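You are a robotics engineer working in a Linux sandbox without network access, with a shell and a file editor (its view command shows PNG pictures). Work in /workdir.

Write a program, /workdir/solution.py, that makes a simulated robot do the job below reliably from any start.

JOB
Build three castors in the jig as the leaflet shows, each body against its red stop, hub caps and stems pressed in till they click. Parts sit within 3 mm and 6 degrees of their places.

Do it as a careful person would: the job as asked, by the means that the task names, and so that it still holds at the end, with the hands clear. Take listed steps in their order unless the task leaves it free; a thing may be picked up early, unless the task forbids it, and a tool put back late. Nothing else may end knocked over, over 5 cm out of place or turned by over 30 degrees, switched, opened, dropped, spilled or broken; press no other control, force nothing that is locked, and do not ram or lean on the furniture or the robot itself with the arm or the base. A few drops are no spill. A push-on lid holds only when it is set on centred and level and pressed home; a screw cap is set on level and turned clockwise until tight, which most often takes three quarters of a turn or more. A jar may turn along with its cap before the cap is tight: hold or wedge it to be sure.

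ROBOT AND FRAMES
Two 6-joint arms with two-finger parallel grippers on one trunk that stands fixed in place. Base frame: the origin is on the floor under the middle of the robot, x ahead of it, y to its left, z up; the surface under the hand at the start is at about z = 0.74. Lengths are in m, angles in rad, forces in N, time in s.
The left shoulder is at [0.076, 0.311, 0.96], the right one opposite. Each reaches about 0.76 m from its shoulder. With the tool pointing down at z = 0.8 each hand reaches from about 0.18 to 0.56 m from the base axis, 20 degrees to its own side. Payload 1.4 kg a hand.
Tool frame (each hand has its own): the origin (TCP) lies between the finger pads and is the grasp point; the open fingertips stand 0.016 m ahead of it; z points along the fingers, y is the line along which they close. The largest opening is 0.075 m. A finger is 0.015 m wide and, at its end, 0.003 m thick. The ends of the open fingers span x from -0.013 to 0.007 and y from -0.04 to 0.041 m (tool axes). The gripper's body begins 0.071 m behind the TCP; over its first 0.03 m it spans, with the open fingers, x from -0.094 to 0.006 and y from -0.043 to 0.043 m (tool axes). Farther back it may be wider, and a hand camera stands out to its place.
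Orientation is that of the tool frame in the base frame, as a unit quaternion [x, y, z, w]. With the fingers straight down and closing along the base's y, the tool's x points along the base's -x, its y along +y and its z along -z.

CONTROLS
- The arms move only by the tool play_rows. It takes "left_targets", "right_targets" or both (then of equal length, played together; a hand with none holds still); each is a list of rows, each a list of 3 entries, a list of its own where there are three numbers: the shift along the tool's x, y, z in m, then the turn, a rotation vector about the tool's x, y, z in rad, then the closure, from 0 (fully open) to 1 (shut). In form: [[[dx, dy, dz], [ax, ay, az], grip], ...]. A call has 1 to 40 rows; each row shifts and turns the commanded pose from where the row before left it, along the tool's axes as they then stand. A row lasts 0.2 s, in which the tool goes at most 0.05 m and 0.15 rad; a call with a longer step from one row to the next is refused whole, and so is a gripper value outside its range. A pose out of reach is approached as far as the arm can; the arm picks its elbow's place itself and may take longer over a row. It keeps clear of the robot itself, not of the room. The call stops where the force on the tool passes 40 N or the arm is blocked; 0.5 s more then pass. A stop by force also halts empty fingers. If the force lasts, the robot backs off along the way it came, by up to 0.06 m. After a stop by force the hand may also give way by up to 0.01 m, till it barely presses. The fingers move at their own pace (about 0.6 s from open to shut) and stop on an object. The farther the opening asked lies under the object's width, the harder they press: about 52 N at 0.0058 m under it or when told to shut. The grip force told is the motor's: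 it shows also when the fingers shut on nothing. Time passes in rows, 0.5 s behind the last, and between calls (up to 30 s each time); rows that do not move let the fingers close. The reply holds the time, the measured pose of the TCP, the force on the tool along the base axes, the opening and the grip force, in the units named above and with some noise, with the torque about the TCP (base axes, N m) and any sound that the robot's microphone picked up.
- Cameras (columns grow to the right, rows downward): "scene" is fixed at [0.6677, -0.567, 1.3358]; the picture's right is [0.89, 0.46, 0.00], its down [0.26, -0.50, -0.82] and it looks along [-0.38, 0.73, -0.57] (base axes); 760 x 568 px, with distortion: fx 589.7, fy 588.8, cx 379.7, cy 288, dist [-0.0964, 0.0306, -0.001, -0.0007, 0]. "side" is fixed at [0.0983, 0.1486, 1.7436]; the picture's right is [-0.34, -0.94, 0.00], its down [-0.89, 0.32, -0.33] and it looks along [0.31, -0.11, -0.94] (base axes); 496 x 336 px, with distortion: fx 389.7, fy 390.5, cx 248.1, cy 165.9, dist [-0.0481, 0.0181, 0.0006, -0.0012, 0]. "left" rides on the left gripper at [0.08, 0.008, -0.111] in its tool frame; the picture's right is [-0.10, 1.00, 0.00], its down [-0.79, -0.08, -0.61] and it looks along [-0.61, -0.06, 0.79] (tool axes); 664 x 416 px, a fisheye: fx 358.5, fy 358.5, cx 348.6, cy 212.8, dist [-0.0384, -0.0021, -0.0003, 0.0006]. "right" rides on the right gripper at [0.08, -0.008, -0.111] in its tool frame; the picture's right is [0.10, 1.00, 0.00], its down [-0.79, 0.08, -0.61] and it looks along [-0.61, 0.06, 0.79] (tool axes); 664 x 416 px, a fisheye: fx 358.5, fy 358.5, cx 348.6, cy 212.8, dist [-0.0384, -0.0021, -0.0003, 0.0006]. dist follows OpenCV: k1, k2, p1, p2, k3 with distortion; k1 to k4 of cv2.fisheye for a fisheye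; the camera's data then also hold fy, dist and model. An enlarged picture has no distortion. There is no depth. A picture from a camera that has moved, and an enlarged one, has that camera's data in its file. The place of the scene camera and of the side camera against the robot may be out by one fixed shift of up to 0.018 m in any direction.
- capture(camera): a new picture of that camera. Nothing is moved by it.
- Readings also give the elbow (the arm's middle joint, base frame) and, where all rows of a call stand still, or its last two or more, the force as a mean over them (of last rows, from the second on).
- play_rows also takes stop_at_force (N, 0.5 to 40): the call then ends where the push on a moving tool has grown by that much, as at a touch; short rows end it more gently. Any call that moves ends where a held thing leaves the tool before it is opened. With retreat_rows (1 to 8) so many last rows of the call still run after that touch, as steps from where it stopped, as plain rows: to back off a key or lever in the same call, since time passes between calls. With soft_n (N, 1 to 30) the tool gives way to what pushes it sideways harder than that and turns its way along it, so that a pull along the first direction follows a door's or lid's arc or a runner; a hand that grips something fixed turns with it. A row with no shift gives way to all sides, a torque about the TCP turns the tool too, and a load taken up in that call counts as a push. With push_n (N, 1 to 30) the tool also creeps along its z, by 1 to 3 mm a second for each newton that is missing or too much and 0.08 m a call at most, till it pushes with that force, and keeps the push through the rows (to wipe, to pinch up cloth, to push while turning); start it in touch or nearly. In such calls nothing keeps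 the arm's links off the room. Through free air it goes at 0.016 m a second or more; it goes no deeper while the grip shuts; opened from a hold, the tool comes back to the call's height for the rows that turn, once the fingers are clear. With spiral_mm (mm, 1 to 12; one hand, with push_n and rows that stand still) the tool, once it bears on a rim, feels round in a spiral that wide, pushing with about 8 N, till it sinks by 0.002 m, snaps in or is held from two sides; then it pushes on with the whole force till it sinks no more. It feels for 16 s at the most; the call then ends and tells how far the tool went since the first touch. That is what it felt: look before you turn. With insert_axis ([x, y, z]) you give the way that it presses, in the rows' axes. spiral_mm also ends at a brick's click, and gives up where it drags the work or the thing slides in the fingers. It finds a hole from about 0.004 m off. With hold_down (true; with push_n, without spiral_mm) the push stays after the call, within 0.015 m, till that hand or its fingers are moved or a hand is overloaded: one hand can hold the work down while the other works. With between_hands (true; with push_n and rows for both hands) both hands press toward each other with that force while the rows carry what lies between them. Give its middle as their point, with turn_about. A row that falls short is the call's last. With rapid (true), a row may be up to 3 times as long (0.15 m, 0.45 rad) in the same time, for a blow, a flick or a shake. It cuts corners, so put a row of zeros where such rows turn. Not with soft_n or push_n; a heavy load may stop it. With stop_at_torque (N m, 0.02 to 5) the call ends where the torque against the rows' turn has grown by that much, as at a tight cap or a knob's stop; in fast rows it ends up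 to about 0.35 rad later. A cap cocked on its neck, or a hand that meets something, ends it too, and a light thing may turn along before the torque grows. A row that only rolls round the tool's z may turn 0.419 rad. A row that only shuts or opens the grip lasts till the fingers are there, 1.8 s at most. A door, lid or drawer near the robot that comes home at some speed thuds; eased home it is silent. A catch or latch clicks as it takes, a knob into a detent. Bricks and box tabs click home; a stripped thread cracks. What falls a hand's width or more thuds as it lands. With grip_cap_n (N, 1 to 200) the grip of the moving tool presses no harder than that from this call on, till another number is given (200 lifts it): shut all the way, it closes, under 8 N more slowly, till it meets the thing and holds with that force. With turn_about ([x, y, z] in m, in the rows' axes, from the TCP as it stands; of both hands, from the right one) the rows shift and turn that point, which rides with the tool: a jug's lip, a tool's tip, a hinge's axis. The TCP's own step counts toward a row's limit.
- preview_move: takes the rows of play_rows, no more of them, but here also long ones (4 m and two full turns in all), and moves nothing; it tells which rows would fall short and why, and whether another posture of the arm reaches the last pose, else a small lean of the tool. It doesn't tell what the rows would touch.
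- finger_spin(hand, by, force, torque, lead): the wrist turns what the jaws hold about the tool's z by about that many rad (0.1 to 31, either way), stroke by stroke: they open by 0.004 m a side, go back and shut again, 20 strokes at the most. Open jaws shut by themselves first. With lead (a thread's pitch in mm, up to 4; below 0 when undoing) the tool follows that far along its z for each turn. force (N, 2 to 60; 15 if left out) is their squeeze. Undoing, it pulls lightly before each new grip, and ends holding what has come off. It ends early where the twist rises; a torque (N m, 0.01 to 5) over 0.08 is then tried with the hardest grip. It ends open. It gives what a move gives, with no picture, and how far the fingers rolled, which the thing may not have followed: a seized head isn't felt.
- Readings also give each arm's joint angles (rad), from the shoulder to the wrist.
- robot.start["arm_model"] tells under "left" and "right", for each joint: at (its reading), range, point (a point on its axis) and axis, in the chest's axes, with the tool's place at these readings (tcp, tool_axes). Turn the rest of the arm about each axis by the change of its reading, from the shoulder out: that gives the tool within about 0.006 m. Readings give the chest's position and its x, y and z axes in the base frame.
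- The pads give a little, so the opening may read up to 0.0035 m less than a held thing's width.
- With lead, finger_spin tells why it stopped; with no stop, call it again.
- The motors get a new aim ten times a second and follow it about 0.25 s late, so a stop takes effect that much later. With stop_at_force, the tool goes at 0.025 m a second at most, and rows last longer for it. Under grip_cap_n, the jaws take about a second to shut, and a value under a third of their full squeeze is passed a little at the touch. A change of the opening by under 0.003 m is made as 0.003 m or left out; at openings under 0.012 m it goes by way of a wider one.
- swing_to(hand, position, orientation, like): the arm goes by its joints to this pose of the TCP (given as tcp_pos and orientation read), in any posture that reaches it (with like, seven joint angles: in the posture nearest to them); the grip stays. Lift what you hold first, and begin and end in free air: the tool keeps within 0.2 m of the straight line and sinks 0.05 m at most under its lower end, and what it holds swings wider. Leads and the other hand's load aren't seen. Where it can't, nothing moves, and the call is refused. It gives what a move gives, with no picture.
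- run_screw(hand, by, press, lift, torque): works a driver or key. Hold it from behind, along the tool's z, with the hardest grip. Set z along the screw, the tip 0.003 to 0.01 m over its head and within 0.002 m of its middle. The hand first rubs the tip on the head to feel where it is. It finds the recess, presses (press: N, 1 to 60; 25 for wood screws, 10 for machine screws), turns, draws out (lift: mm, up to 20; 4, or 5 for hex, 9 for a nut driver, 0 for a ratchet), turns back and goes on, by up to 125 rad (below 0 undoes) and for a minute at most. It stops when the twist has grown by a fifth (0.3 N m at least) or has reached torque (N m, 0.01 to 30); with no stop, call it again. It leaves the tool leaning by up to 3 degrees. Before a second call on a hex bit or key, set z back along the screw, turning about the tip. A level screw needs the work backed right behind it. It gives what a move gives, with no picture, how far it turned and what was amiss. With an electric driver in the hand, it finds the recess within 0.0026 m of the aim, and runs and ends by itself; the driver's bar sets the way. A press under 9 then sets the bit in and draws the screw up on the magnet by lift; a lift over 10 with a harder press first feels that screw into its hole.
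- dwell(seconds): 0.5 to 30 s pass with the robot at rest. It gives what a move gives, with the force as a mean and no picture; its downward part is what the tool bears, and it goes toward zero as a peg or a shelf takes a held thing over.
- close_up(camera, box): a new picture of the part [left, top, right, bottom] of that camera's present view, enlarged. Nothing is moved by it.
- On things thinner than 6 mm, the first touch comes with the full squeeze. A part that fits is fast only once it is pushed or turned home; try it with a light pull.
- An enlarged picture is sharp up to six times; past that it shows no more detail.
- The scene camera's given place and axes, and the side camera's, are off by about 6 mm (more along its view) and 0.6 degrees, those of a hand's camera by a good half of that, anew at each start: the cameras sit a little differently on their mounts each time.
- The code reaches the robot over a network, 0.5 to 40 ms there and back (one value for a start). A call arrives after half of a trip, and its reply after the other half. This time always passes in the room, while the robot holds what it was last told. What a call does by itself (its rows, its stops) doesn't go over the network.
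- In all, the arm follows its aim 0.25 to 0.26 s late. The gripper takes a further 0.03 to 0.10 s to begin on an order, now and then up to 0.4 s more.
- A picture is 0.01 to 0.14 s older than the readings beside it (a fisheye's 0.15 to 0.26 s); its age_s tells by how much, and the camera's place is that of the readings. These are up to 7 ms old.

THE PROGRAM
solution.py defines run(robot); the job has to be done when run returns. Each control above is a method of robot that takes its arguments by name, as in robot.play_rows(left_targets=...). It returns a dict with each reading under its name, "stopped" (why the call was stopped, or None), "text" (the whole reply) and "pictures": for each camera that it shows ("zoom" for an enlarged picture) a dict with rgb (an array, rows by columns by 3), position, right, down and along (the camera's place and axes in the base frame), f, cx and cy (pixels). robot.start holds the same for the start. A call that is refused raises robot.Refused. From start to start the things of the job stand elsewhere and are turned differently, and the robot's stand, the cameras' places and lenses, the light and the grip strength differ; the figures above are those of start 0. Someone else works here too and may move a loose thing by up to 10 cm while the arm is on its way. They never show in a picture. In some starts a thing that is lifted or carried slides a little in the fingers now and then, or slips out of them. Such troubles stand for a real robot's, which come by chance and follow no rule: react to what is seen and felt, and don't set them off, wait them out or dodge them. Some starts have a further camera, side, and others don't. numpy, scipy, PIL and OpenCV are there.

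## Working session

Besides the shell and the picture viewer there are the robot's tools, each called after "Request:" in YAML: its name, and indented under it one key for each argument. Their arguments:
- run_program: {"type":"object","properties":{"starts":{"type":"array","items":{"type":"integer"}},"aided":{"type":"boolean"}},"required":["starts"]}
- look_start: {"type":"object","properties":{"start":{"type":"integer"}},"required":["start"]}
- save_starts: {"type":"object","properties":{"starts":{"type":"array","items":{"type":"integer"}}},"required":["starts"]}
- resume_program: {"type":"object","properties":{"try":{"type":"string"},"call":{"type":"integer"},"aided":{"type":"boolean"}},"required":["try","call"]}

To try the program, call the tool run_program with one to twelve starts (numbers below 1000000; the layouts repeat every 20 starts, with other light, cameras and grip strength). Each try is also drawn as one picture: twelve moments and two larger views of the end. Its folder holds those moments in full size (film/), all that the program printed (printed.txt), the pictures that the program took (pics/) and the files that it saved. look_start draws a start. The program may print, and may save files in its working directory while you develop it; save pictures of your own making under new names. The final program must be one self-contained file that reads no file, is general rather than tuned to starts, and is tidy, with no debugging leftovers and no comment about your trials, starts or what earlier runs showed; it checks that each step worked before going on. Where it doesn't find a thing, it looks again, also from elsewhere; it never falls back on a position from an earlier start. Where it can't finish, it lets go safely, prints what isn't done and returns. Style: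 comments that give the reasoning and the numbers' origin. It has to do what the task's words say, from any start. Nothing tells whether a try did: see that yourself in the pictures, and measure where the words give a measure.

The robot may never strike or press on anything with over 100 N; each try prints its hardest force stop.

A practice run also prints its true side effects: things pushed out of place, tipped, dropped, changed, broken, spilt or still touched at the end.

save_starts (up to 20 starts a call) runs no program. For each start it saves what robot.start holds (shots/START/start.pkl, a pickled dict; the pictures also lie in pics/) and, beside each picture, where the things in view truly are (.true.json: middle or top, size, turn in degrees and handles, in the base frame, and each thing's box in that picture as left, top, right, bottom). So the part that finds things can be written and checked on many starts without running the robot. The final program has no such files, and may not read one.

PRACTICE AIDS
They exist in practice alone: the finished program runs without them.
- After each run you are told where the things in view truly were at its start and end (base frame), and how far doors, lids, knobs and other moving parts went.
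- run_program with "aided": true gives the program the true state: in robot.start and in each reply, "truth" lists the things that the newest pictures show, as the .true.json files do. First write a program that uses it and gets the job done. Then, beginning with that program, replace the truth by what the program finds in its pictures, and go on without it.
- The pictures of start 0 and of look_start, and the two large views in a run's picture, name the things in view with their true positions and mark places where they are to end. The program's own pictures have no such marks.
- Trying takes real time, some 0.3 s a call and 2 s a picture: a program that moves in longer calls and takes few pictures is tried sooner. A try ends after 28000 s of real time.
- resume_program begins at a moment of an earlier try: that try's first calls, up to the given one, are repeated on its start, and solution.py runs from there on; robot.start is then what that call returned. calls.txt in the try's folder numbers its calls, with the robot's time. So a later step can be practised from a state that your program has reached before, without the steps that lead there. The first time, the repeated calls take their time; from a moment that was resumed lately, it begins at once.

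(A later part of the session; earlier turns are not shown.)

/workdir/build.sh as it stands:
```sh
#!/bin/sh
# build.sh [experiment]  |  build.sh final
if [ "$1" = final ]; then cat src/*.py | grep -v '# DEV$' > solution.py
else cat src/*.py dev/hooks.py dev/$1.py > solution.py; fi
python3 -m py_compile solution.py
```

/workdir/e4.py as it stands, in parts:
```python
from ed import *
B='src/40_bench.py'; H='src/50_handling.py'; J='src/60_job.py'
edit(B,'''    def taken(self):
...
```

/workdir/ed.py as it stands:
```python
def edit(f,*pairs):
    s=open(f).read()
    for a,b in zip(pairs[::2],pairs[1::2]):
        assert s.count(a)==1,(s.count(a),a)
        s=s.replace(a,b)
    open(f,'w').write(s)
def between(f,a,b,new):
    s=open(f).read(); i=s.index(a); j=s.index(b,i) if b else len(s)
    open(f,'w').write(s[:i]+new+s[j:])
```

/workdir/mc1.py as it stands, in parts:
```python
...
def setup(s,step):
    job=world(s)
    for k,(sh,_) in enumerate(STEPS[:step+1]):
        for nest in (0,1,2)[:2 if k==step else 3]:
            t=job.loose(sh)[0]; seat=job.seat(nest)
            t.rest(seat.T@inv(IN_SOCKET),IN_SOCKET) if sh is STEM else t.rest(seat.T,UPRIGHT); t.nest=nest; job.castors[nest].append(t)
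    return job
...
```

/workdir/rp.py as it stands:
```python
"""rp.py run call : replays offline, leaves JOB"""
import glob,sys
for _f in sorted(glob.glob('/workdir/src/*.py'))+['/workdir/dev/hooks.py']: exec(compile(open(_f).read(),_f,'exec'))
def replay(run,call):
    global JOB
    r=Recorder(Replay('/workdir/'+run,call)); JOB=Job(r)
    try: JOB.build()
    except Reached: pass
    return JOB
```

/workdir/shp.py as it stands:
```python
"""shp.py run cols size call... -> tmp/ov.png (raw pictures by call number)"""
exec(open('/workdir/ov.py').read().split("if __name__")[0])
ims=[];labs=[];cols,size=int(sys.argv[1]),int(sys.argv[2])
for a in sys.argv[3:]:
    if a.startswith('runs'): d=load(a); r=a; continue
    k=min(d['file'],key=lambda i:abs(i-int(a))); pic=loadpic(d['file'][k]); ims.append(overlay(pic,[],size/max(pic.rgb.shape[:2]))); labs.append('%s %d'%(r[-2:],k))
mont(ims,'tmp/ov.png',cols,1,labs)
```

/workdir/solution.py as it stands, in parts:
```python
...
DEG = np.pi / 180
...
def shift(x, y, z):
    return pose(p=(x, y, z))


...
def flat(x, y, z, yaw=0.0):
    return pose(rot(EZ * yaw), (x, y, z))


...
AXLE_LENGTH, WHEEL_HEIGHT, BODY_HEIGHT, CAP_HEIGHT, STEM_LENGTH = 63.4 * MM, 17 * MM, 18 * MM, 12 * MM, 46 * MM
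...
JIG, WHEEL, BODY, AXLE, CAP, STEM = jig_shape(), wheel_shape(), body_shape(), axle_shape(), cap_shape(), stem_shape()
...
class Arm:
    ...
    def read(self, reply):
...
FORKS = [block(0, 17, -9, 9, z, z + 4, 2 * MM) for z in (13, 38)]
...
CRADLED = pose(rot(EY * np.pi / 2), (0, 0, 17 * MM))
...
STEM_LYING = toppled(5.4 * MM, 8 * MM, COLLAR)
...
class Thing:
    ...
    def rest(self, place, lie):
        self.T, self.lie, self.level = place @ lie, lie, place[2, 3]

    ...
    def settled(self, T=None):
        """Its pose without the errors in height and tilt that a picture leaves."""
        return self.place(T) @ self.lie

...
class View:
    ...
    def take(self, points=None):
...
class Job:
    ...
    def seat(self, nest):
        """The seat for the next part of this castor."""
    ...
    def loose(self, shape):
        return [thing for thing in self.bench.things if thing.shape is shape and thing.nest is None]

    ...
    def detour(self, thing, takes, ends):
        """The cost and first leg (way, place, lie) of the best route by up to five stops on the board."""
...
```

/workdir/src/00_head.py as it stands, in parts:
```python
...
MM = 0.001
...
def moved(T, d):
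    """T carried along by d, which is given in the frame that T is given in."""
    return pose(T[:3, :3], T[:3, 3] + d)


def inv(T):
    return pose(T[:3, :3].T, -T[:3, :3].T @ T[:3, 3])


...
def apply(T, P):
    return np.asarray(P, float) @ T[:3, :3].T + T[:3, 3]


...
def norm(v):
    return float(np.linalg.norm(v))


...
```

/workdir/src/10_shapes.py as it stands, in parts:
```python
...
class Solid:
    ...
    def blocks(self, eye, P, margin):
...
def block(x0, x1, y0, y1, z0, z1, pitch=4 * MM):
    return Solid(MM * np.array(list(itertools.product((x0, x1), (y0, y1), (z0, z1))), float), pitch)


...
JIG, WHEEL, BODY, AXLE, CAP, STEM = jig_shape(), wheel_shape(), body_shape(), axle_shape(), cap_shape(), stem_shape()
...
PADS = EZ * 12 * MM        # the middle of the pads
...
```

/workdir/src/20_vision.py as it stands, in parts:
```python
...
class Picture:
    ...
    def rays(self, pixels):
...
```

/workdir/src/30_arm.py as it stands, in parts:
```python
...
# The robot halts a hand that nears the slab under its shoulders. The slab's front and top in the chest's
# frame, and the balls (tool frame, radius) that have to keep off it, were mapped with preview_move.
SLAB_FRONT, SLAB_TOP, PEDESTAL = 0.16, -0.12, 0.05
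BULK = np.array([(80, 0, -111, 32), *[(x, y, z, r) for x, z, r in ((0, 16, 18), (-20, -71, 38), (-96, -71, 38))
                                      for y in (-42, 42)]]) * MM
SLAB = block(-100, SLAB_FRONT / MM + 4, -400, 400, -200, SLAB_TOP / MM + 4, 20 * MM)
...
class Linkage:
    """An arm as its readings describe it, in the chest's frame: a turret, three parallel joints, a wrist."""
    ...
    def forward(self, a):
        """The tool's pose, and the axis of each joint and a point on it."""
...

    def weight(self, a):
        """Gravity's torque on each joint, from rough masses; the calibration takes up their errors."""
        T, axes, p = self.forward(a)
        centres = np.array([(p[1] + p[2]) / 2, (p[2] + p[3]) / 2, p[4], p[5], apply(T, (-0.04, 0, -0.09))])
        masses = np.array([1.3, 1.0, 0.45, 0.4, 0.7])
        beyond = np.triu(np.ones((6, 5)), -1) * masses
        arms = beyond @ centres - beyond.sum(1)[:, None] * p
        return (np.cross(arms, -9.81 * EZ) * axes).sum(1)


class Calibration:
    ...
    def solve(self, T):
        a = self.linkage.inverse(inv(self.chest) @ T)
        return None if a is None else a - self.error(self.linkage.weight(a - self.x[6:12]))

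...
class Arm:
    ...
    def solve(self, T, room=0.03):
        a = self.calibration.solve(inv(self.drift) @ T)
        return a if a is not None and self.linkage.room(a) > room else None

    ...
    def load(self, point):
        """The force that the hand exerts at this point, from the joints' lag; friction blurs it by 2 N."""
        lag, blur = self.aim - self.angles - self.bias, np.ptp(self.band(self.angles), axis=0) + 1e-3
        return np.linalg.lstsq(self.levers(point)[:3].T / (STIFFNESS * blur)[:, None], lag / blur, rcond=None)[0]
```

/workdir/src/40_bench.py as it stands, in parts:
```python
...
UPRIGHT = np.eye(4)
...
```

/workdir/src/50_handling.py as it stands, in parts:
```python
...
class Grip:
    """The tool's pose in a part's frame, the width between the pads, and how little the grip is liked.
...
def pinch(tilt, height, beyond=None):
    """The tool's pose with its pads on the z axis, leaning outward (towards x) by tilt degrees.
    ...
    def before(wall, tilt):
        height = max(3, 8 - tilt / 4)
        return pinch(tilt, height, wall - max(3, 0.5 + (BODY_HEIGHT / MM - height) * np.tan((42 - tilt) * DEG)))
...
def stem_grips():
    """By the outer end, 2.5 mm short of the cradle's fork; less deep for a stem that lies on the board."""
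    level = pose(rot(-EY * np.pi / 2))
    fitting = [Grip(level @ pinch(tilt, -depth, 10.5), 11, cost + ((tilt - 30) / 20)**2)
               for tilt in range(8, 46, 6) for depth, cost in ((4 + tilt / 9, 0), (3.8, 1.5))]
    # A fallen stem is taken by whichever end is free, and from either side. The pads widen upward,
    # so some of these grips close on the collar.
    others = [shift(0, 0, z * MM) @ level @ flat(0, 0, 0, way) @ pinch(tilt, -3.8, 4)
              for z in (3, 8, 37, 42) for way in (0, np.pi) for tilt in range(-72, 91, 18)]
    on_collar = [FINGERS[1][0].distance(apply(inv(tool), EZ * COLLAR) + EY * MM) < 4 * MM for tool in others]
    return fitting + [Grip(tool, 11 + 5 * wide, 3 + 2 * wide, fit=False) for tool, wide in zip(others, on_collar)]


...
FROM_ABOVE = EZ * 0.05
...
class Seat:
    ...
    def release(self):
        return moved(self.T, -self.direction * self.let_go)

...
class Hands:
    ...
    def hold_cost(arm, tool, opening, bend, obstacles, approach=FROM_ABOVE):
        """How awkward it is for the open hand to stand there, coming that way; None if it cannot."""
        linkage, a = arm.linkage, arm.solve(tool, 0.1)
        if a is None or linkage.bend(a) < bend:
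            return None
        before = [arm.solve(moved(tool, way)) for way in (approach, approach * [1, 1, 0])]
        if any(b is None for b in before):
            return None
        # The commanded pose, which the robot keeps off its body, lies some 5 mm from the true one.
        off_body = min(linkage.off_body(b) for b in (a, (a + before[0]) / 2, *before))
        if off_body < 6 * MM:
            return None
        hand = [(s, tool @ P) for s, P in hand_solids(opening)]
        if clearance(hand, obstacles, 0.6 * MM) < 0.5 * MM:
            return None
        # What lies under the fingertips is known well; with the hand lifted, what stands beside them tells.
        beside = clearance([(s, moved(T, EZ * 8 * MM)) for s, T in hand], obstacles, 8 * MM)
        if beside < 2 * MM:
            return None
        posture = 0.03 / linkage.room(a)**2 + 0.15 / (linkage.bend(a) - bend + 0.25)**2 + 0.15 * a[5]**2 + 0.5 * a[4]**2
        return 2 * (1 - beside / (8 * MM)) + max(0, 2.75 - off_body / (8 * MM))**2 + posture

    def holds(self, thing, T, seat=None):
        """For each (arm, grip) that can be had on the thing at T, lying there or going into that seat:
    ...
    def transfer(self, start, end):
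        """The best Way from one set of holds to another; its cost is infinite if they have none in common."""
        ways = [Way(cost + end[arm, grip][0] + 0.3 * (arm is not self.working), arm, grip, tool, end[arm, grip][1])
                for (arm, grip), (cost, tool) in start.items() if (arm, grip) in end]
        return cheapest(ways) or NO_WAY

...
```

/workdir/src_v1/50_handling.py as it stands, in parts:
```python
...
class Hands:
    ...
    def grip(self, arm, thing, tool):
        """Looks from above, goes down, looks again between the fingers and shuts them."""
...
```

```bash
cd /workdir; cat > e5.py <<'EOF'
from ed import *
H='src/50_handling.py'
edit(H,'''    return fitting + [Grip(tool, 11 + 5 * wide, 3 + 2 * wide, fit=False) for tool, wide in zip(others, on_collar)]
''','''    others = [Grip(tool, 11 + 5 * wide, 3 + 2 * wide, fit=False) for tool, wide in zip(others, on_collar)]
    # One that lies across the arm's line is pinched from end to end, so that the hand can lean out to it.
    lengthwise = [shift(0, 0, STEM_LENGTH / 2) @ level @ flat(0, 0, 0, way) @ pinch(tilt, -3, 6 + min(tilt / 10, 2))
                  for way in (np.pi / 2, -np.pi / 2) for tilt in range(0, 51, 10)]
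    return fitting + others + [Grip(tool, 46, 5, fit=False) for tool in lengthwise]
''')
EOF
python3 e5.py; cat > t11.py <<'EOF'
exec(open("/workdir/mc1.py").read().rsplit("if __name__",1)[0])
for s in (6,1):
  job=setup(s,5); H=job.hands
  job.bench.fixtures+=[(f,flat(.1,y,0)@CRADLED) for f in FORKS for y in(.151,.206,.261)]
  t=job.loose(STEM)[0]; seat=job.seat(2)
  for T in (flat(.117,.291,0,-69*DEG),flat(.149,.225,0,-76*DEG)@shift(-.023,0,0),flat(.114,.296,0,99*DEG)@shift(-.023,0,0)):
        t.rest(T,STEM_LYING); t0=time.time(); h=H.holds(t,t.settled()); r=job.detour(t,h,H.holds(t,seat.release(),seat))
        w=H.transfer(h,h)
        print(s,len(h),'%.1f'%r[0],'anyhow %.1f'%w.cost,w.grip and '%.0f mm tilt %.0f'%(w.grip.width*1e3,np.arccos(-w.take[2,2])/DEG),'%.0fs'%(time.time()-t0),flush=True)
EOF
python3 t11.py; ./build.sh x0; echo "RESUME=('/workdir/runs/050_start166',553)" >> solution.py
```

```text
6 3 10.8 anyhow 5.6 46 mm tilt 40 9s
6 0 inf anyhow inf None 9s
6 4 10.5 anyhow 7.4 11 mm tilt 42 9s
1 3 10.1 anyhow 5.6 46 mm tilt 40 11s
1 0 inf anyhow inf None 11s
1 0 inf anyhow inf None 11s
```

```bash
cd /workdir; sed -n '/^33[0-9] ways wheel/,/^41[0-9] DONE/p' runs/050_start174/log.txt | grep -v '   jig' | cut -c1-140 | head -90
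```

```text
(no output)
```

Request:
resume_program:
  try: "050_start166"
  call: 553

```text
start 166: the program ran to its end; ended at 1189 s after 108 calls; force stops 0; side effects: none; picture: runs/051_start166/film.png
truly, at the start (base frame, m): castor axle middle [0.276, -0.034, 0.78], turned 12.0 degrees; castor wheel middle [0.314, 0.521, 0.757], turned -90.0 degrees; castor wheel middle [0.314, 0.441, 0.757], turned -90.0 degrees; castor body middle [0.324, 0.044, 0.758], turned -90.0 degrees; castor axle middle [0.394, -0.029, 0.78], turned -90.0 degrees; castor wheel middle [0.394, 0.521, 0.757], turned -90.0 degrees; castor wheel middle [0.394, 0.441, 0.757], turned -90.0 degrees; castor body middle [0.414, 0.044, 0.758], turned -90.0 degrees; castor axle middle [0.36, -0.105, 0.747], turned -5.0 degrees; castor wheel middle [0.491, 0.546, 0.757], turned 62.0 degrees; castor wheel middle [0.474, 0.441, 0.757], turned -90.0 degrees; castor body middle [0.504, 0.044, 0.758], turned -90.0 degrees; hub cap middle [0.564, 0.296, 0.755], turned -90.0 degrees; castor stem middle [0.556, 0.512, 0.766], turned -90.0 degrees; hub cap middle [0.564, 0.236, 0.755], turned -90.0 degrees; castor stem middle [0.556, 0.457, 0.766], turned -90.0 degrees
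truly, at the end (base frame, m): castor axle middle [0.434, 0.161, 0.79], turned 51.0 degrees; castor wheel middle [0.434, 0.251, 0.77], turned -174.0 degrees; castor wheel middle [0.435, 0.341, 0.77], turned -162.0 degrees; castor body middle [0.425, 0.334, 0.788], turned -91.0 degrees; castor axle middle [0.435, 0.251, 0.79], turned -53.0 degrees; castor wheel middle [0.435, 0.161, 0.806], turned -149.0 degrees; castor wheel middle [0.435, 0.161, 0.77], turned -173.0 degrees; castor body middle [0.424, 0.154, 0.788], turned -89.0 degrees; castor wheel middle [0.435, 0.341, 0.805], turned 49.0 degrees; castor wheel middle [0.435, 0.251, 0.805], turned -134.0 degrees; castor body middle [0.425, 0.244, 0.788], turned -91.0 degrees; hub cap middle [0.434, 0.161, 0.821], turned -113.0 degrees; castor stem middle [0.392, 0.319, 0.788], turned 89.0 degrees; hub cap middle [0.435, 0.251, 0.821], turned -88.0 degrees; castor stem middle [0.392, 0.228, 0.788], turned -91.0 degrees; hub cap middle [0.435, 0.342, 0.821], turned -64.0 degrees
```

```bash
cd /workdir; awk '$1>=338 && $1<=425' runs/050_start174/log.txt | grep -v '   jig' | cut -c1-140 | head -100
```

```text
338    held o515_wheel n 260 share 0.59 moved [ 0.21 -0.23  0.39] [-0.24  0.4  -0.  ] 0.59
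338    fit o516_axle n 0 share 0.00 moved [0. 0. 0.] [0. 0. 0.]
340    held o518_wheel n 143 share 0.67 moved [0.01 0.   0.08] [-0.15  0.06 -0.  ] 0.67
340 line up ahead 3.45 miss [0.06 0.3  0.  ] askew 0.36
341 tried [-0.  0.  0.] 0 7.54 [ 0.14  0.19 -0.51]
342 home 0.08 [ 0.75 -0.09 -1.32]
347    fit o521_wheel n 273 share 0.61 moved [-0.69  0.05  0.52] [ 0.34 -0.45  0.01]
347 sitting wheel 0.61 [-0.69  0.05  0.52] 0.56 0.01
347    fit o522_wheel n 273 share 0.61 moved [-0.74  0.02  0.42] [ 0.23 -0.33  0.01]
347    fit o523_axle n 46 share 0.88 moved [ 0.2  -0.02  0.18] [-0.07  0.08  0.  ]
347    fit o524_body n 90 share 0.77 moved [-0.5  -0.13 -0.31] [ 0.44 -0.35  1.58]
347 DONE wheel 1 600.80
347 ways wheel 2 1.55 left 1
349    fit o526_wheel n 120 share 0.10 moved [ 5.23 10.25 -0.03] [-0.02 -0.    0.03]
350    fit o528_wheel n 258 share 0.02 moved [-0.1  -0.71  0.15] [ 0.03 -0.11 -0.01]
350    fit o529_wheel n 256 share 0.02 moved [-1.59  0.16  0.36] [ 0.03  0.06 -0.01]
350    fit o530_wheel n 256 share 0.02 moved [-2.41  0.15 -0.1 ] [ 0.03  0.05 -0.03]
350    fit o531_wheel n 254 share 0.03 moved [-2.26  0.46 -0.03] [ 0.   -0.   -0.02]
350    fit o532_wheel n 254 share 0.04 moved [-0.74 -0.47  0.05] [ 0.02  0.03 -0.01]
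350    fit o533_wheel n 249 share 0.04 moved [-0.98 -1.91 -0.38] [-0.11 -0.01 -0.04]
350 TROUBLE Lost('the wheel is not where it was')
354    fit o536_wheel n 111 share 0.59 moved [ 0.43  1.69 -1.15] [-0.05 -0.05 -0.02]
354    fit o537_wheel n 65 share 0.44 moved [-1.12  0.08 -0.38] [-0.27  0.15  0.  ]
354 candidate wheel 0.23 0.53 [-94. 244.  -0.] -0.02
354    fit o538_wheel n 79 share 0.22 moved [3.94 2.48 0.13] [ 0.1   0.05 -0.02]
354    fit o539_wheel n 22 share 0.35 moved [-2.07  3.66  0.04] [-0.04 -0.03  0.  ]
354 candidate wheel 0.21 0.25 [-103.  262.    0.] 0.00
355    fit o541_wheel n 242 share 0.63 moved [1.06 0.97 0.7 ] [0.21 0.24 0.02]
355 confirm wheel 0.63 [-93. 245.   1.]
355 ways wheel 2 3.78 left 1
357    fit o543_wheel n 59 share 0.07 moved [ 0.99 -0.29  0.02] [0.   0.01 0.  ]
358    fit o545_wheel n 128 share 0.07 moved [ 0.   -1.66  0.31] [-0.03  0.02 -0.01]
358    fit o546_wheel n 130 share 0.06 moved [0.43 0.22 0.  ] [-0.03  0.12  0.01]
358    fit o547_wheel n 128 share 0.07 moved [-1.93 -0.04  0.25] [ 0.01  0.05 -0.03]
358    fit o548_wheel n 128 share 0.07 moved [1.96 0.03 0.33] [ 0.02 -0.01  0.04]
358    fit o549_wheel n 128 share 0.07 moved [ 0.03 -1.96  0.27] [-0.04  0.01 -0.01]
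358    fit o550_wheel n 128 share 0.07 moved [0.02 1.94 0.28] [0.04 0.05 0.02]
358 TROUBLE Lost('the wheel is not where it was')
362    fit o553_wheel n 107 share 0.25 moved [-3.49  2.48  0.05] [-0.22 -0.01  0.01]
362    fit o554_wheel n 96 share 0.29 moved [-1.94 -3.69  0.07] [-0.1  -0.02  0.  ]
362 candidate wheel 0.24 0.27 [ 17. 130.  10.] 0.00
362    fit o555_wheel n 114 share 0.54 moved [-4.51 -3.64 -0.85] [-0.11 -0.27 -0.01]
362    fit o556_wheel n 82 share 0.37 moved [-0.53  0.33 -0.45] [-0.08  0.03 -0.01]
362 candidate wheel 0.22 0.47 [-93. 244.  -1.] -0.01
363    fit o558_wheel n 248 share 0.57 moved [-0.54  1.27  1.31] [0.32 0.42 0.05]
363    fit o559_wheel n 248 share 0.57 moved [0.   0.01 1.31] [0.36 0.41 0.05]
363    fit o560_wheel n 250 share 0.57 moved [-5.21  0.02  1.33] [0.39 0.42 0.06]
363    fit o561_wheel n 250 share 0.57 moved [ 5.2  -0.01  1.33] [0.39 0.42 0.05]
363    fit o562_wheel n 250 share 0.57 moved [-0.02 -5.2   1.32] [0.39 0.42 0.06]
363    fit o563_wheel n 250 share 0.57 moved [0.02 5.2  1.32] [0.38 0.42 0.05]
363 confirm wheel 0.57 [-93. 245.   1.]
363 ways wheel 2 4.44 left 1
365    fit o565_wheel n 59 share 0.11 moved [-0.67 -1.85  0.02] [-0.    0.01 -0.  ]
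366    fit o567_wheel n 131 share 0.09 moved [ 0.12 -2.01 -0.05] [-0.15 -0.07 -0.01]
366    fit o568_wheel n 131 share 0.09 moved [ 0.06 -0.02 -0.12] [-0.03  0.04 -0.  ]
366    fit o569_wheel n 131 share 0.08 moved [-1.64  0.33 -0.01] [-0.03  0.04 -0.03]
366    fit o570_wheel n 131 share 0.10 moved [ 1.98  0.01 -0.05] [-0.06 -0.01  0.03]
366    fit o571_wheel n 131 share 0.09 moved [-0.02 -1.97 -0.05] [-0.11  0.01 -0.02]
366    fit o572_wheel n 128 share 0.09 moved [-0.92  2.05 -0.18] [ 0.12  0.07 -0.  ]
366 TROUBLE Lost('the wheel is not where it was')
370    fit o575_wheel n 115 share 0.55 moved [-1.75 -1.3  -0.95] [-0.09 -0.36 -0.03]
370    fit o576_wheel n 85 share 0.37 moved [-0.11  0.44  0.71] [0.09 0.13 0.02]
370 candidate wheel 0.23 0.47 [-92. 244.  -1.] -0.03
370    fit o577_wheel n 96 share 0.26 moved [-1.93  0.62  0.01] [-0.12 -0.06  0.  ]
370    fit o578_wheel n 96 share 0.27 moved [-1.75  0.4  -0.03] [-0.16 -0.02  0.  ]
370 candidate wheel 0.22 0.27 [ 17. 125.  10.] 0.00
371    fit o580_wheel n 252 share 0.56 moved [-0.74  1.44  1.53] [0.45 0.44 0.06]
371    fit o581_wheel n 252 share 0.56 moved [-0.   -0.    1.54] [0.44 0.44 0.06]
371    fit o582_wheel n 252 share 0.56 moved [-5.2   0.    1.53] [0.45 0.45 0.07]
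371    fit o583_wheel n 252 share 0.56 moved [ 5.19 -0.    1.55] [0.45 0.45 0.06]
371    fit o584_wheel n 250 share 0.55 moved [ 0.   -5.2   1.51] [0.44 0.43 0.06]
371    fit o585_wheel n 250 share 0.55 moved [0.01 5.2  1.53] [0.45 0.44 0.06]
371 confirm wheel 0.56 [-93. 245.   2.]
372    fit o587_wheel n 250 share 0.57 moved [-0.31  0.23  2.08] [0.87 0.7  0.01]
372    fit o588_wheel n 251 share 0.56 moved [ 0.49 -1.37 -1.71] [-8.81  0.76 -0.  ]
372    fit o589_wheel n 253 share 0.57 moved [ 1.73 -0.84 -1.62] [-5.89 -6.25 -0.01]
372    fit o590_wheel n 250 share 0.57 moved [ 2.26  0.36 -1.55] [ 0.94 -9.24 -0.02]
372    fit o591_wheel n 252 share 0.56 moved [ 1.79  1.59 -1.56] [ 7.83 -6.39 -0.02]
372    fit o592_wheel n 186 share 0.47 moved [1.67 0.65 6.25] [11.06 -6.    0.02]
372    fit o593_wheel n 182 share 0.48 moved [1.56 0.09 5.97] [5.82 0.02 0.03]
372    fit o594_wheel n 250 share 0.57 moved [-1.29  0.33 -1.76] [ 0.83 10.63  0.  ]
372    fit o595_wheel n 196 share 0.45 moved [ 1.22 -0.94 -3.05] [-5.44  1.63 -0.01]
372    fit o596_wheel n 244 share 0.44 moved [ 1.6  -3.29 -4.34] [-15.34  -0.55   0.01]
372    fit o597_wheel n 253 share 0.56 moved [ 4.49 -2.78 -4.29] [-12.95 -13.28  -0.01]
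372    fit o598_wheel n 251 share 0.56 moved [ 5.84  0.49 -4.08] [  1.08 -19.15  -0.05]
372    fit o599_wheel n 253 share 0.56 moved [ 4.52  3.73 -4.04] [ 14.95 -13.37  -0.07]
372    fit o600_wheel n 227 share 0.43 moved [2.5  1.8  2.66] [13.7  -8.96 -0.  ]
372    fit o601_wheel n 232 share 0.40 moved [ 2.19 -0.3   6.7 ] [ 6.39 -0.96  0.03]
372    fit o602_wheel n 196 share 0.44 moved [-0.94 -1.   -2.17] [-4.99  7.42  0.  ]
372    fit o603_wheel n 201 share 0.40 moved [ 0.22 -1.58 -5.02] [-6.99  6.13  0.  ]
372    fit o604_wheel n 273 share 0.29 moved [ 1.19 -0.53 -6.8 ] [-4.8   1.96  0.02]
372    fit o605_wheel n 265 share 0.34 moved [ 6.83 -1.56 -9.96] [ -6.06 -14.06  -0.  ]
372    fit o606_wheel n 284 share 0.29 moved [ 4.41  0.72 -1.26] [ 2.08  1.12 -0.03]
372    fit o607_wheel n 265 share 0.38 moved [ 4.88  2.72 -1.28] [ 6.28 -8.81 -0.07]
372    fit o608_wheel n 270 share 0.43 moved [ 3.46  5.3  -4.55] [ 6.38 -3.72 -0.08]
372    fit o609_wheel n 235 share 0.36 moved [-2.31  4.34 -3.15] [14.06 10.05 -0.01]
372    fit o610_wheel n 202 share 0.31 moved [-1.72  0.4  -4.59] [ 1.07 10.32  0.  ]
372    fit o611_wheel n 196 share 0.39 moved [-2.09 -4.54 -8.69] [-13.6   12.18   0.03]
372 guess 0.57 [-93.42 245.58   2.08] [ 0.01 -0.02  1.  ]
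375 TEXT right hand out of reach, approached as far as the arm can: row 1 (row 1: the arm would meet the other arm; short by 0.004 m and 0.0
```

```bash
cd /workdir; awk '$1>=373 && $1<=440' runs/050_start174/log.txt | grep -v '   jig\|   fit\|candidate' | cut -c1-220 | head -40; awk '$1>=356 && $1<=358' runs/050_start174/log.txt | grep '   jig' | cut -c1-140;  python3 shp.py 3 500 runs/050_start174 355 357 358 365 366 415
```

```text
375 TEXT right hand out of reach, approached as far as the arm can: row 1 (row 1: the arm would meet the other arm; short by 0.004 m and 0.0 rad)
375 TROUBLE Stopped('right hand out of reach, approached as far as the arm can')
386 landed [  4.07  -5.58  15.34 -10.15  -0.3   -5.28]
392 confirm wheel 0.61 [-92. 245.   1.]
392 ways wheel 2 5.12 left 1
395 TROUBLE Lost('the wheel is not where it was')
400 confirm wheel 0.58 [-93. 245.   1.]
400 ways wheel 2 5.19 left 1
403 TROUBLE Lost('the wheel is not where it was')
408 confirm wheel 0.58 [-93. 245.   1.]
408 ways wheel 2 5.47 left 1
413 pick miss [ 0.53 -0.63 -0.61] [-0.07  0.47  0.12]
415 shut 48.80 25.90
419    held o687_wheel n 198 share 0.52 moved [ 0.27 -0.02  0.42] [-0.64 -0.37  0.  ] 0.52
421    slid? o689_wheel n 196 share 0.51 moved [ 0.   -0.03 -0.06] [-0.12 -0.03 -0.  ] 0.51 0.51 [  0.27  -0.05   0.35 -13.19  -6.92   0.02]
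423    held o692_wheel n 105 share 0.61 moved [-0.   -0.03 -0.13] [-0.05 -0.07 -0.  ] 0.61
423 line up ahead 3.02 miss [-1.96 -1.92  0.  ] askew 0.30
425    held o694_wheel n 105 share 0.63 moved [ 0.06 -0.01  0.15] [-0.07 -0.08  0.  ] 0.63
425 line up ahead 3.28 miss [-0.37 -0.34  0.  ] askew 0.38
426 tried [0. 0. 0.] 0 7.52 [-0.56 -0.16 -0.67]
427 home -0.12 [-0.76 -0.56 -1.75]
432 sitting wheel 0.54 [ 0.14  0.19 -0.31] 0.06 0.01
432 DONE wheel 2 756.40
432 ways cap 0 0.49 left 3
437 pick miss [-0.59 -0.14 -0.93] [-0.14  0.07 -0.02]
439 shut 20.40 54.90
357    jig o542_jig n 23 share 0.57 moved [-0.84 -0.45  0.11] [-0.03  0.01 -0.12]
358    jig o544_jig n 23 share 0.57 moved [-0.84 -0.45  0.11] [-0.03  0.01 -0.12]
```

View /workdir/tmp/ov.png

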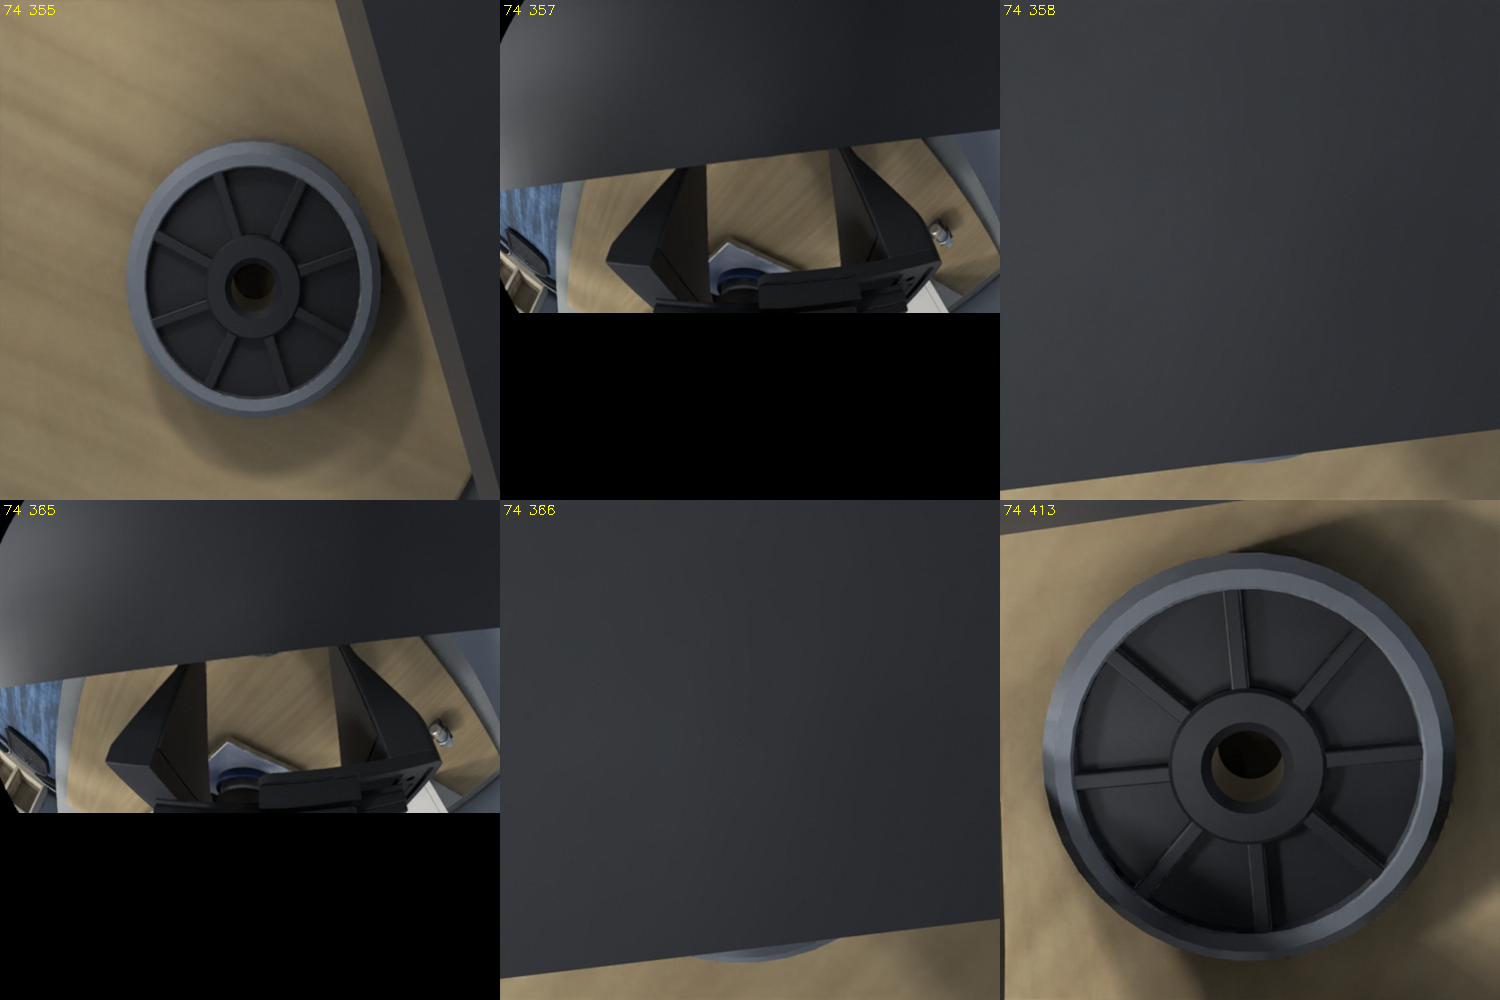

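```bash
cd /workdir; cat > t12.py <<'EOF'
exec(open('/workdir/rp.py').read())
d=pickle.load(open('runs/050_start174/rec.pkl','rb'))
files=sorted((f for f in glob.glob('runs/050_start174/pics/*.png') if not f.split('/')[-1].startswith('000')),key=lambda f:int(f.split('/')[-1].split('_')[0]))
it=iter(files); pics={}
for i,(n,k,q) in enumerate(d['rec']):
    for c,p in q['pictures'].items(): pics[i+1]=(dict(p),next(it))
print(d['start']['chest position'],d['start']['chest axes'])
def plane(call,a,b,size):
    p,f=pics[call]; p['rgb']=cv2.imread(f)[:,:,::-1]; P=Picture(p); s=P.width/size
    r=P.rays(np.array([a,b])*s)@P.read_pose[:3,:3].T; o=P.read_pose[:3,3]-[0,0,.96]
    fit=[F for F in d['fits'] if call in F['pics']]
    n=np.cross(*r); n/=norm(n); print(call,'camera',o*1e3,'normal',n, 'x at z=-120: %.1f'%(1e3*(o[0]+(-.12-o[2])*-n[2]/n[0])), 'z=-160: %.1f'%(1e3*(o[0]+(-.16-o[2])*-n[2]/n[0])))
plane(358,(0,490),(500,429),500); plane(366,(0,478),(500,419),500); plane(413,(0,34),(270,0),500)
plane(355,(335,0),(479,500),500); plane(355,(360,0),(500,468),500)
EOF
python3 t12.py; grep -n "SLAB" src/*.py
```

```text
[0.0, 0.0003, 0.9599] [[1.0, 0.0, 0.0], [0.0, 1.0, 0.0], [0.0, 0.0, 1.0]]
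358 camera [130.6 251.5 -29.8] normal [ 0.88 -0.02  0.47] x at z=-120: 178.1 z=-160: 199.2
366 camera [131.7 252.1 -29.7] normal [ 0.89 -0.02  0.45] x at z=-120: 177.8 z=-160: 198.2
413 camera [172.8 247.  -48.9] normal [ 1.   -0.02 -0.09] x at z=-120: 166.5 z=-160: 163.0
355 camera [175.8 204.   78.3] normal [ 1.    0.01 -0.09] x at z=-120: 158.2 z=-160: 154.7
355 camera [175.8 204.   78.3] normal [ 0.99  0.03 -0.1 ] x at z=-120: 155.2 z=-160: 151.0
src/30_arm.py:18:SLAB_FRONT, SLAB_TOP, PEDESTAL = 0.16, -0.12, 0.05
src/30_arm.py:21:SLAB = block(-100, SLAB_FRONT / MM + 4, -400, 400, -200, SLAB_TOP / MM + 4, 20 * MM)
src/30_arm.py:102:        slab = np.linalg.norm(np.maximum(P[:, ::2] - [SLAB_FRONT, SLAB_TOP], 0), axis=1)
src/40_bench.py:157:        others.append((SLAB, arm.calibration.chest))
```

```bash
cd /workdir; cat > e6.py <<'EOF'
from ed import *
A='src/30_arm.py'; H='src/50_handling.py'
edit(A,'''SLAB = block(-100, SLAB_FRONT / MM + 4, -400, 400, -200, SLAB_TOP / MM + 4, 20 * MM)
''','''SLAB = block(-100, 166, -400, 400, -200, -100, 20 * MM)     # the same as pictures show it
''','''    def weight(self, a):
''','''    def blind(self, a, goal):
        """Whether the slab stands between the hand's camera and the place where the pads will be at `goal`."""
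        eye = apply(self.forward(a)[0], BULK[0, :3])
        return SLAB.blocks(eye, apply(self.forward(goal)[0], [PADS]), 5 * MM)[0]

    def weight(self, a):
''','''# frame, and the balls (tool frame, radius) that have to keep off it, were mapped with preview_move.
''','''# frame, and the balls (tool frame, radius; the camera first) that have to keep off it, were mapped with preview_move.
''')
edit(H,'''        return 2 * (1 - beside / (8 * MM)) + max(0, 2.75 - off_body / (8 * MM))**2 + posture
''','''        near_body = max(0, 2.75 - off_body / (8 * MM))**2 + 4 * linkage.blind(before[0], a)
        return 2 * (1 - beside / (8 * MM)) + near_body + posture
''')
EOF
python3 e6.py; cat > t13.py <<'EOF'
exec(open("/workdir/mc1.py").read().rsplit("if __name__",1)[0])
real=Linkage.blind
job=setup(14,3); H=job.hands; t=job.loose(WHEEL)[0]; seat=job.seat(2); arm=job.arms[0]
for xy in ((-93,245),(-110,245),(-120,200),(-60,260),(-150,150)):
  t.rest(flat(xy[0]*MM,xy[1]*MM,0),UPRIGHT)
  for f in (lambda *a:False,real):
    Linkage.blind=f; h=H.holds(t,t.settled()); w=H.transfer(h,H.holds(t,seat.release(),seat))
    if w.arm is None: print(xy,'none',len(h)); continue
    a=w.arm.solve(w.take); b=w.arm.solve(moved(w.take,FROM_ABOVE))
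    print(xy,(apply(inv(w.arm.calibration.chest),t.T[:3,3])*1e3).round(),'cost %.1f'%w.cost,w.arm.side,'tilt %.0f'%(np.arccos(-w.take[2,2])/DEG),'blind',real(w.arm.linkage,b,a),'eye',(apply(w.arm.linkage.forward(b)[0],BULK[0,:3])*1e3).round())
EOF
python3 t13.py; awk 'length>120 && !/# DEV$/' src/*.py
```

```text
(-93, 245) [ 191.  242. -211.] cost 3.6 left tilt 16 blind True eye [149. 244.  -9.]
(-93, 245) [ 191.  242. -211.] cost 4.5 left tilt 24 blind False eye [168. 243.  -3.]
(-110, 245) none 0
(-110, 245) none 0
(-120, 200) [ 204.  192. -211.] cost 1.3 left tilt 8 blind True eye [143. 194. -17.]
(-120, 200) [ 204.  192. -211.] cost 1.7 left tilt 8 blind False eye [145. 207. -17.]
(-60, 260) [ 204.  276. -211.] cost 1.8 left tilt 16 blind False eye [162. 278.  -9.]
(-60, 260) [ 204.  276. -211.] cost 1.8 left tilt 16 blind False eye [162. 278.  -9.]
(-150, 150) [ 218.  135. -211.] cost 1.2 left tilt 8 blind False eye [163. 162. -16.]
(-150, 150) [ 218.  135. -211.] cost 1.2 left tilt 8 blind False eye [163. 162. -16.]
```

```bash
cd /workdir; for r in 050_start169:95 050_start174:102; do d=${r%:*}; c=${r#*:}; echo == $d; awk -v c=$c '$1>=c-22 && $1<=c+16' runs/$d/log.txt | grep -v '   jig\|   fit\|candidate' | cut -c1-130; done
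```

```text
== 050_start169
 74    held o150_axle n 83 share 0.92 moved [0.02 0.05 0.06] [ 0.01 -0.03 -0.  ] 0.92
 74 line up ahead 2.57 miss [0.76 1.45 0.  ] askew 0.82
 76    held o152_axle n 83 share 0.91 moved [-0.02 -0.02 -0.04] [-0.02 -0.02  0.  ] 0.91
 76 line up ahead 3.25 miss [-1.37  2.52  0.  ] askew 0.70
 78    held o154_axle n 83 share 0.92 moved [0.03 0.03 0.06] [ 0.   -0.02 -0.  ] 0.92
 78 line up ahead 2.66 miss [-1.32 -0.68  0.  ] askew 0.60
 80    held o156_axle n 83 share 0.92 moved [-0.03 -0.01 -0.01] [-0.02  0.05 -0.  ] 0.92
 80 line up ahead 2.48 miss [ 0.2  -1.06  0.  ] askew 1.05
 81 tried [ 0. -0.  0.] 0 3.08 [ 0.87 -0.47 -3.73]
 86 sitting axle 0.79 [ 0.03  0.47 -0.28] 0.14 0.00
 86 DONE axle 0 139.50
 86 ways axle 1 1.76 left 2
 91 pick miss [-0.31  0.57 -3.32] [-0.05  0.44 -0.02]
 93 pick miss [-2.    2.16 -4.07] [-0.08  1.14  0.08]
 95 TROUBLE Trouble('the fingers do not get round the axle')
 95 ways axle 1 1.82 right 2
101 pick miss [ 0.72 -1.02 -2.41] [-0.04  0.05  0.11]
103 pick miss [-0.73 -1.78 -1.42] [-0.01  0.45  0.09]
105 pick miss [-0.7  -0.62 -2.26] [-0.09  0.91 -0.16]
107 pick miss [-0.26 -0.18 -1.24] [-0.11  1.13 -0.18]
109 shut 6.80 39.90
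== 050_start174
 83    held o218_axle n 140 share 0.82 moved [ 0.43 -0.11  0.44] [-0.14 -0.21 -0.  ] 0.82
 84 landed [ -0.13  -5.96  10.13 -12.89  -1.34   1.73]
 85    held o220_axle n 86 share 0.87 moved [-0.03  0.05  0.03] [0.04 0.01 0.  ] 0.87
 85 line up ahead 2.09 miss [ 1.71 -0.28  0.  ] askew 0.78
 87    held o222_axle n 86 share 0.87 moved [ 0.09 -0.04 -0.07] [ 0.06  0.   -0.  ] 0.87
 87 line up ahead 2.05 miss [ 0.07 -0.25  0.  ] askew 0.62
 88 tried [0. 0. 0.] 0 3.36 [ 1.16  0.02 -2.84]
 93 sitting axle 0.71 [ 0.01  0.44 -0.99] 0.95 -0.00
 93 DONE axle 1 148.30
 93 ways axle 2 4.82 right 1
 98 pick miss [ 2.03 -0.53  3.39] [ 0.03 -1.51 -0.12]
100 pick miss [-2.85  1.52 -8.66] [-0.16 -0.42  0.35]
102 TROUBLE Trouble('the fingers do not get round the axle')
102 ways axle 2 7.20 left 1
108 pick miss [ 1.16 -0.59 -6.86] [-0.14 -0.07 -0.03]
110 pick miss [ 0.81 -0.08  0.12] [-0.11 -0.01 -0.03]
112 shut 6.70 39.40
117    held o245_axle n 134 share 0.78 moved [ 0.02 -0.36  0.17] [-0.62 -0.04  0.  ] 0.78
```

```bash
cd /workdir; ./build.sh x0; tail -2 solution.py
```

```text
main=run
run=wrapped(main)
```

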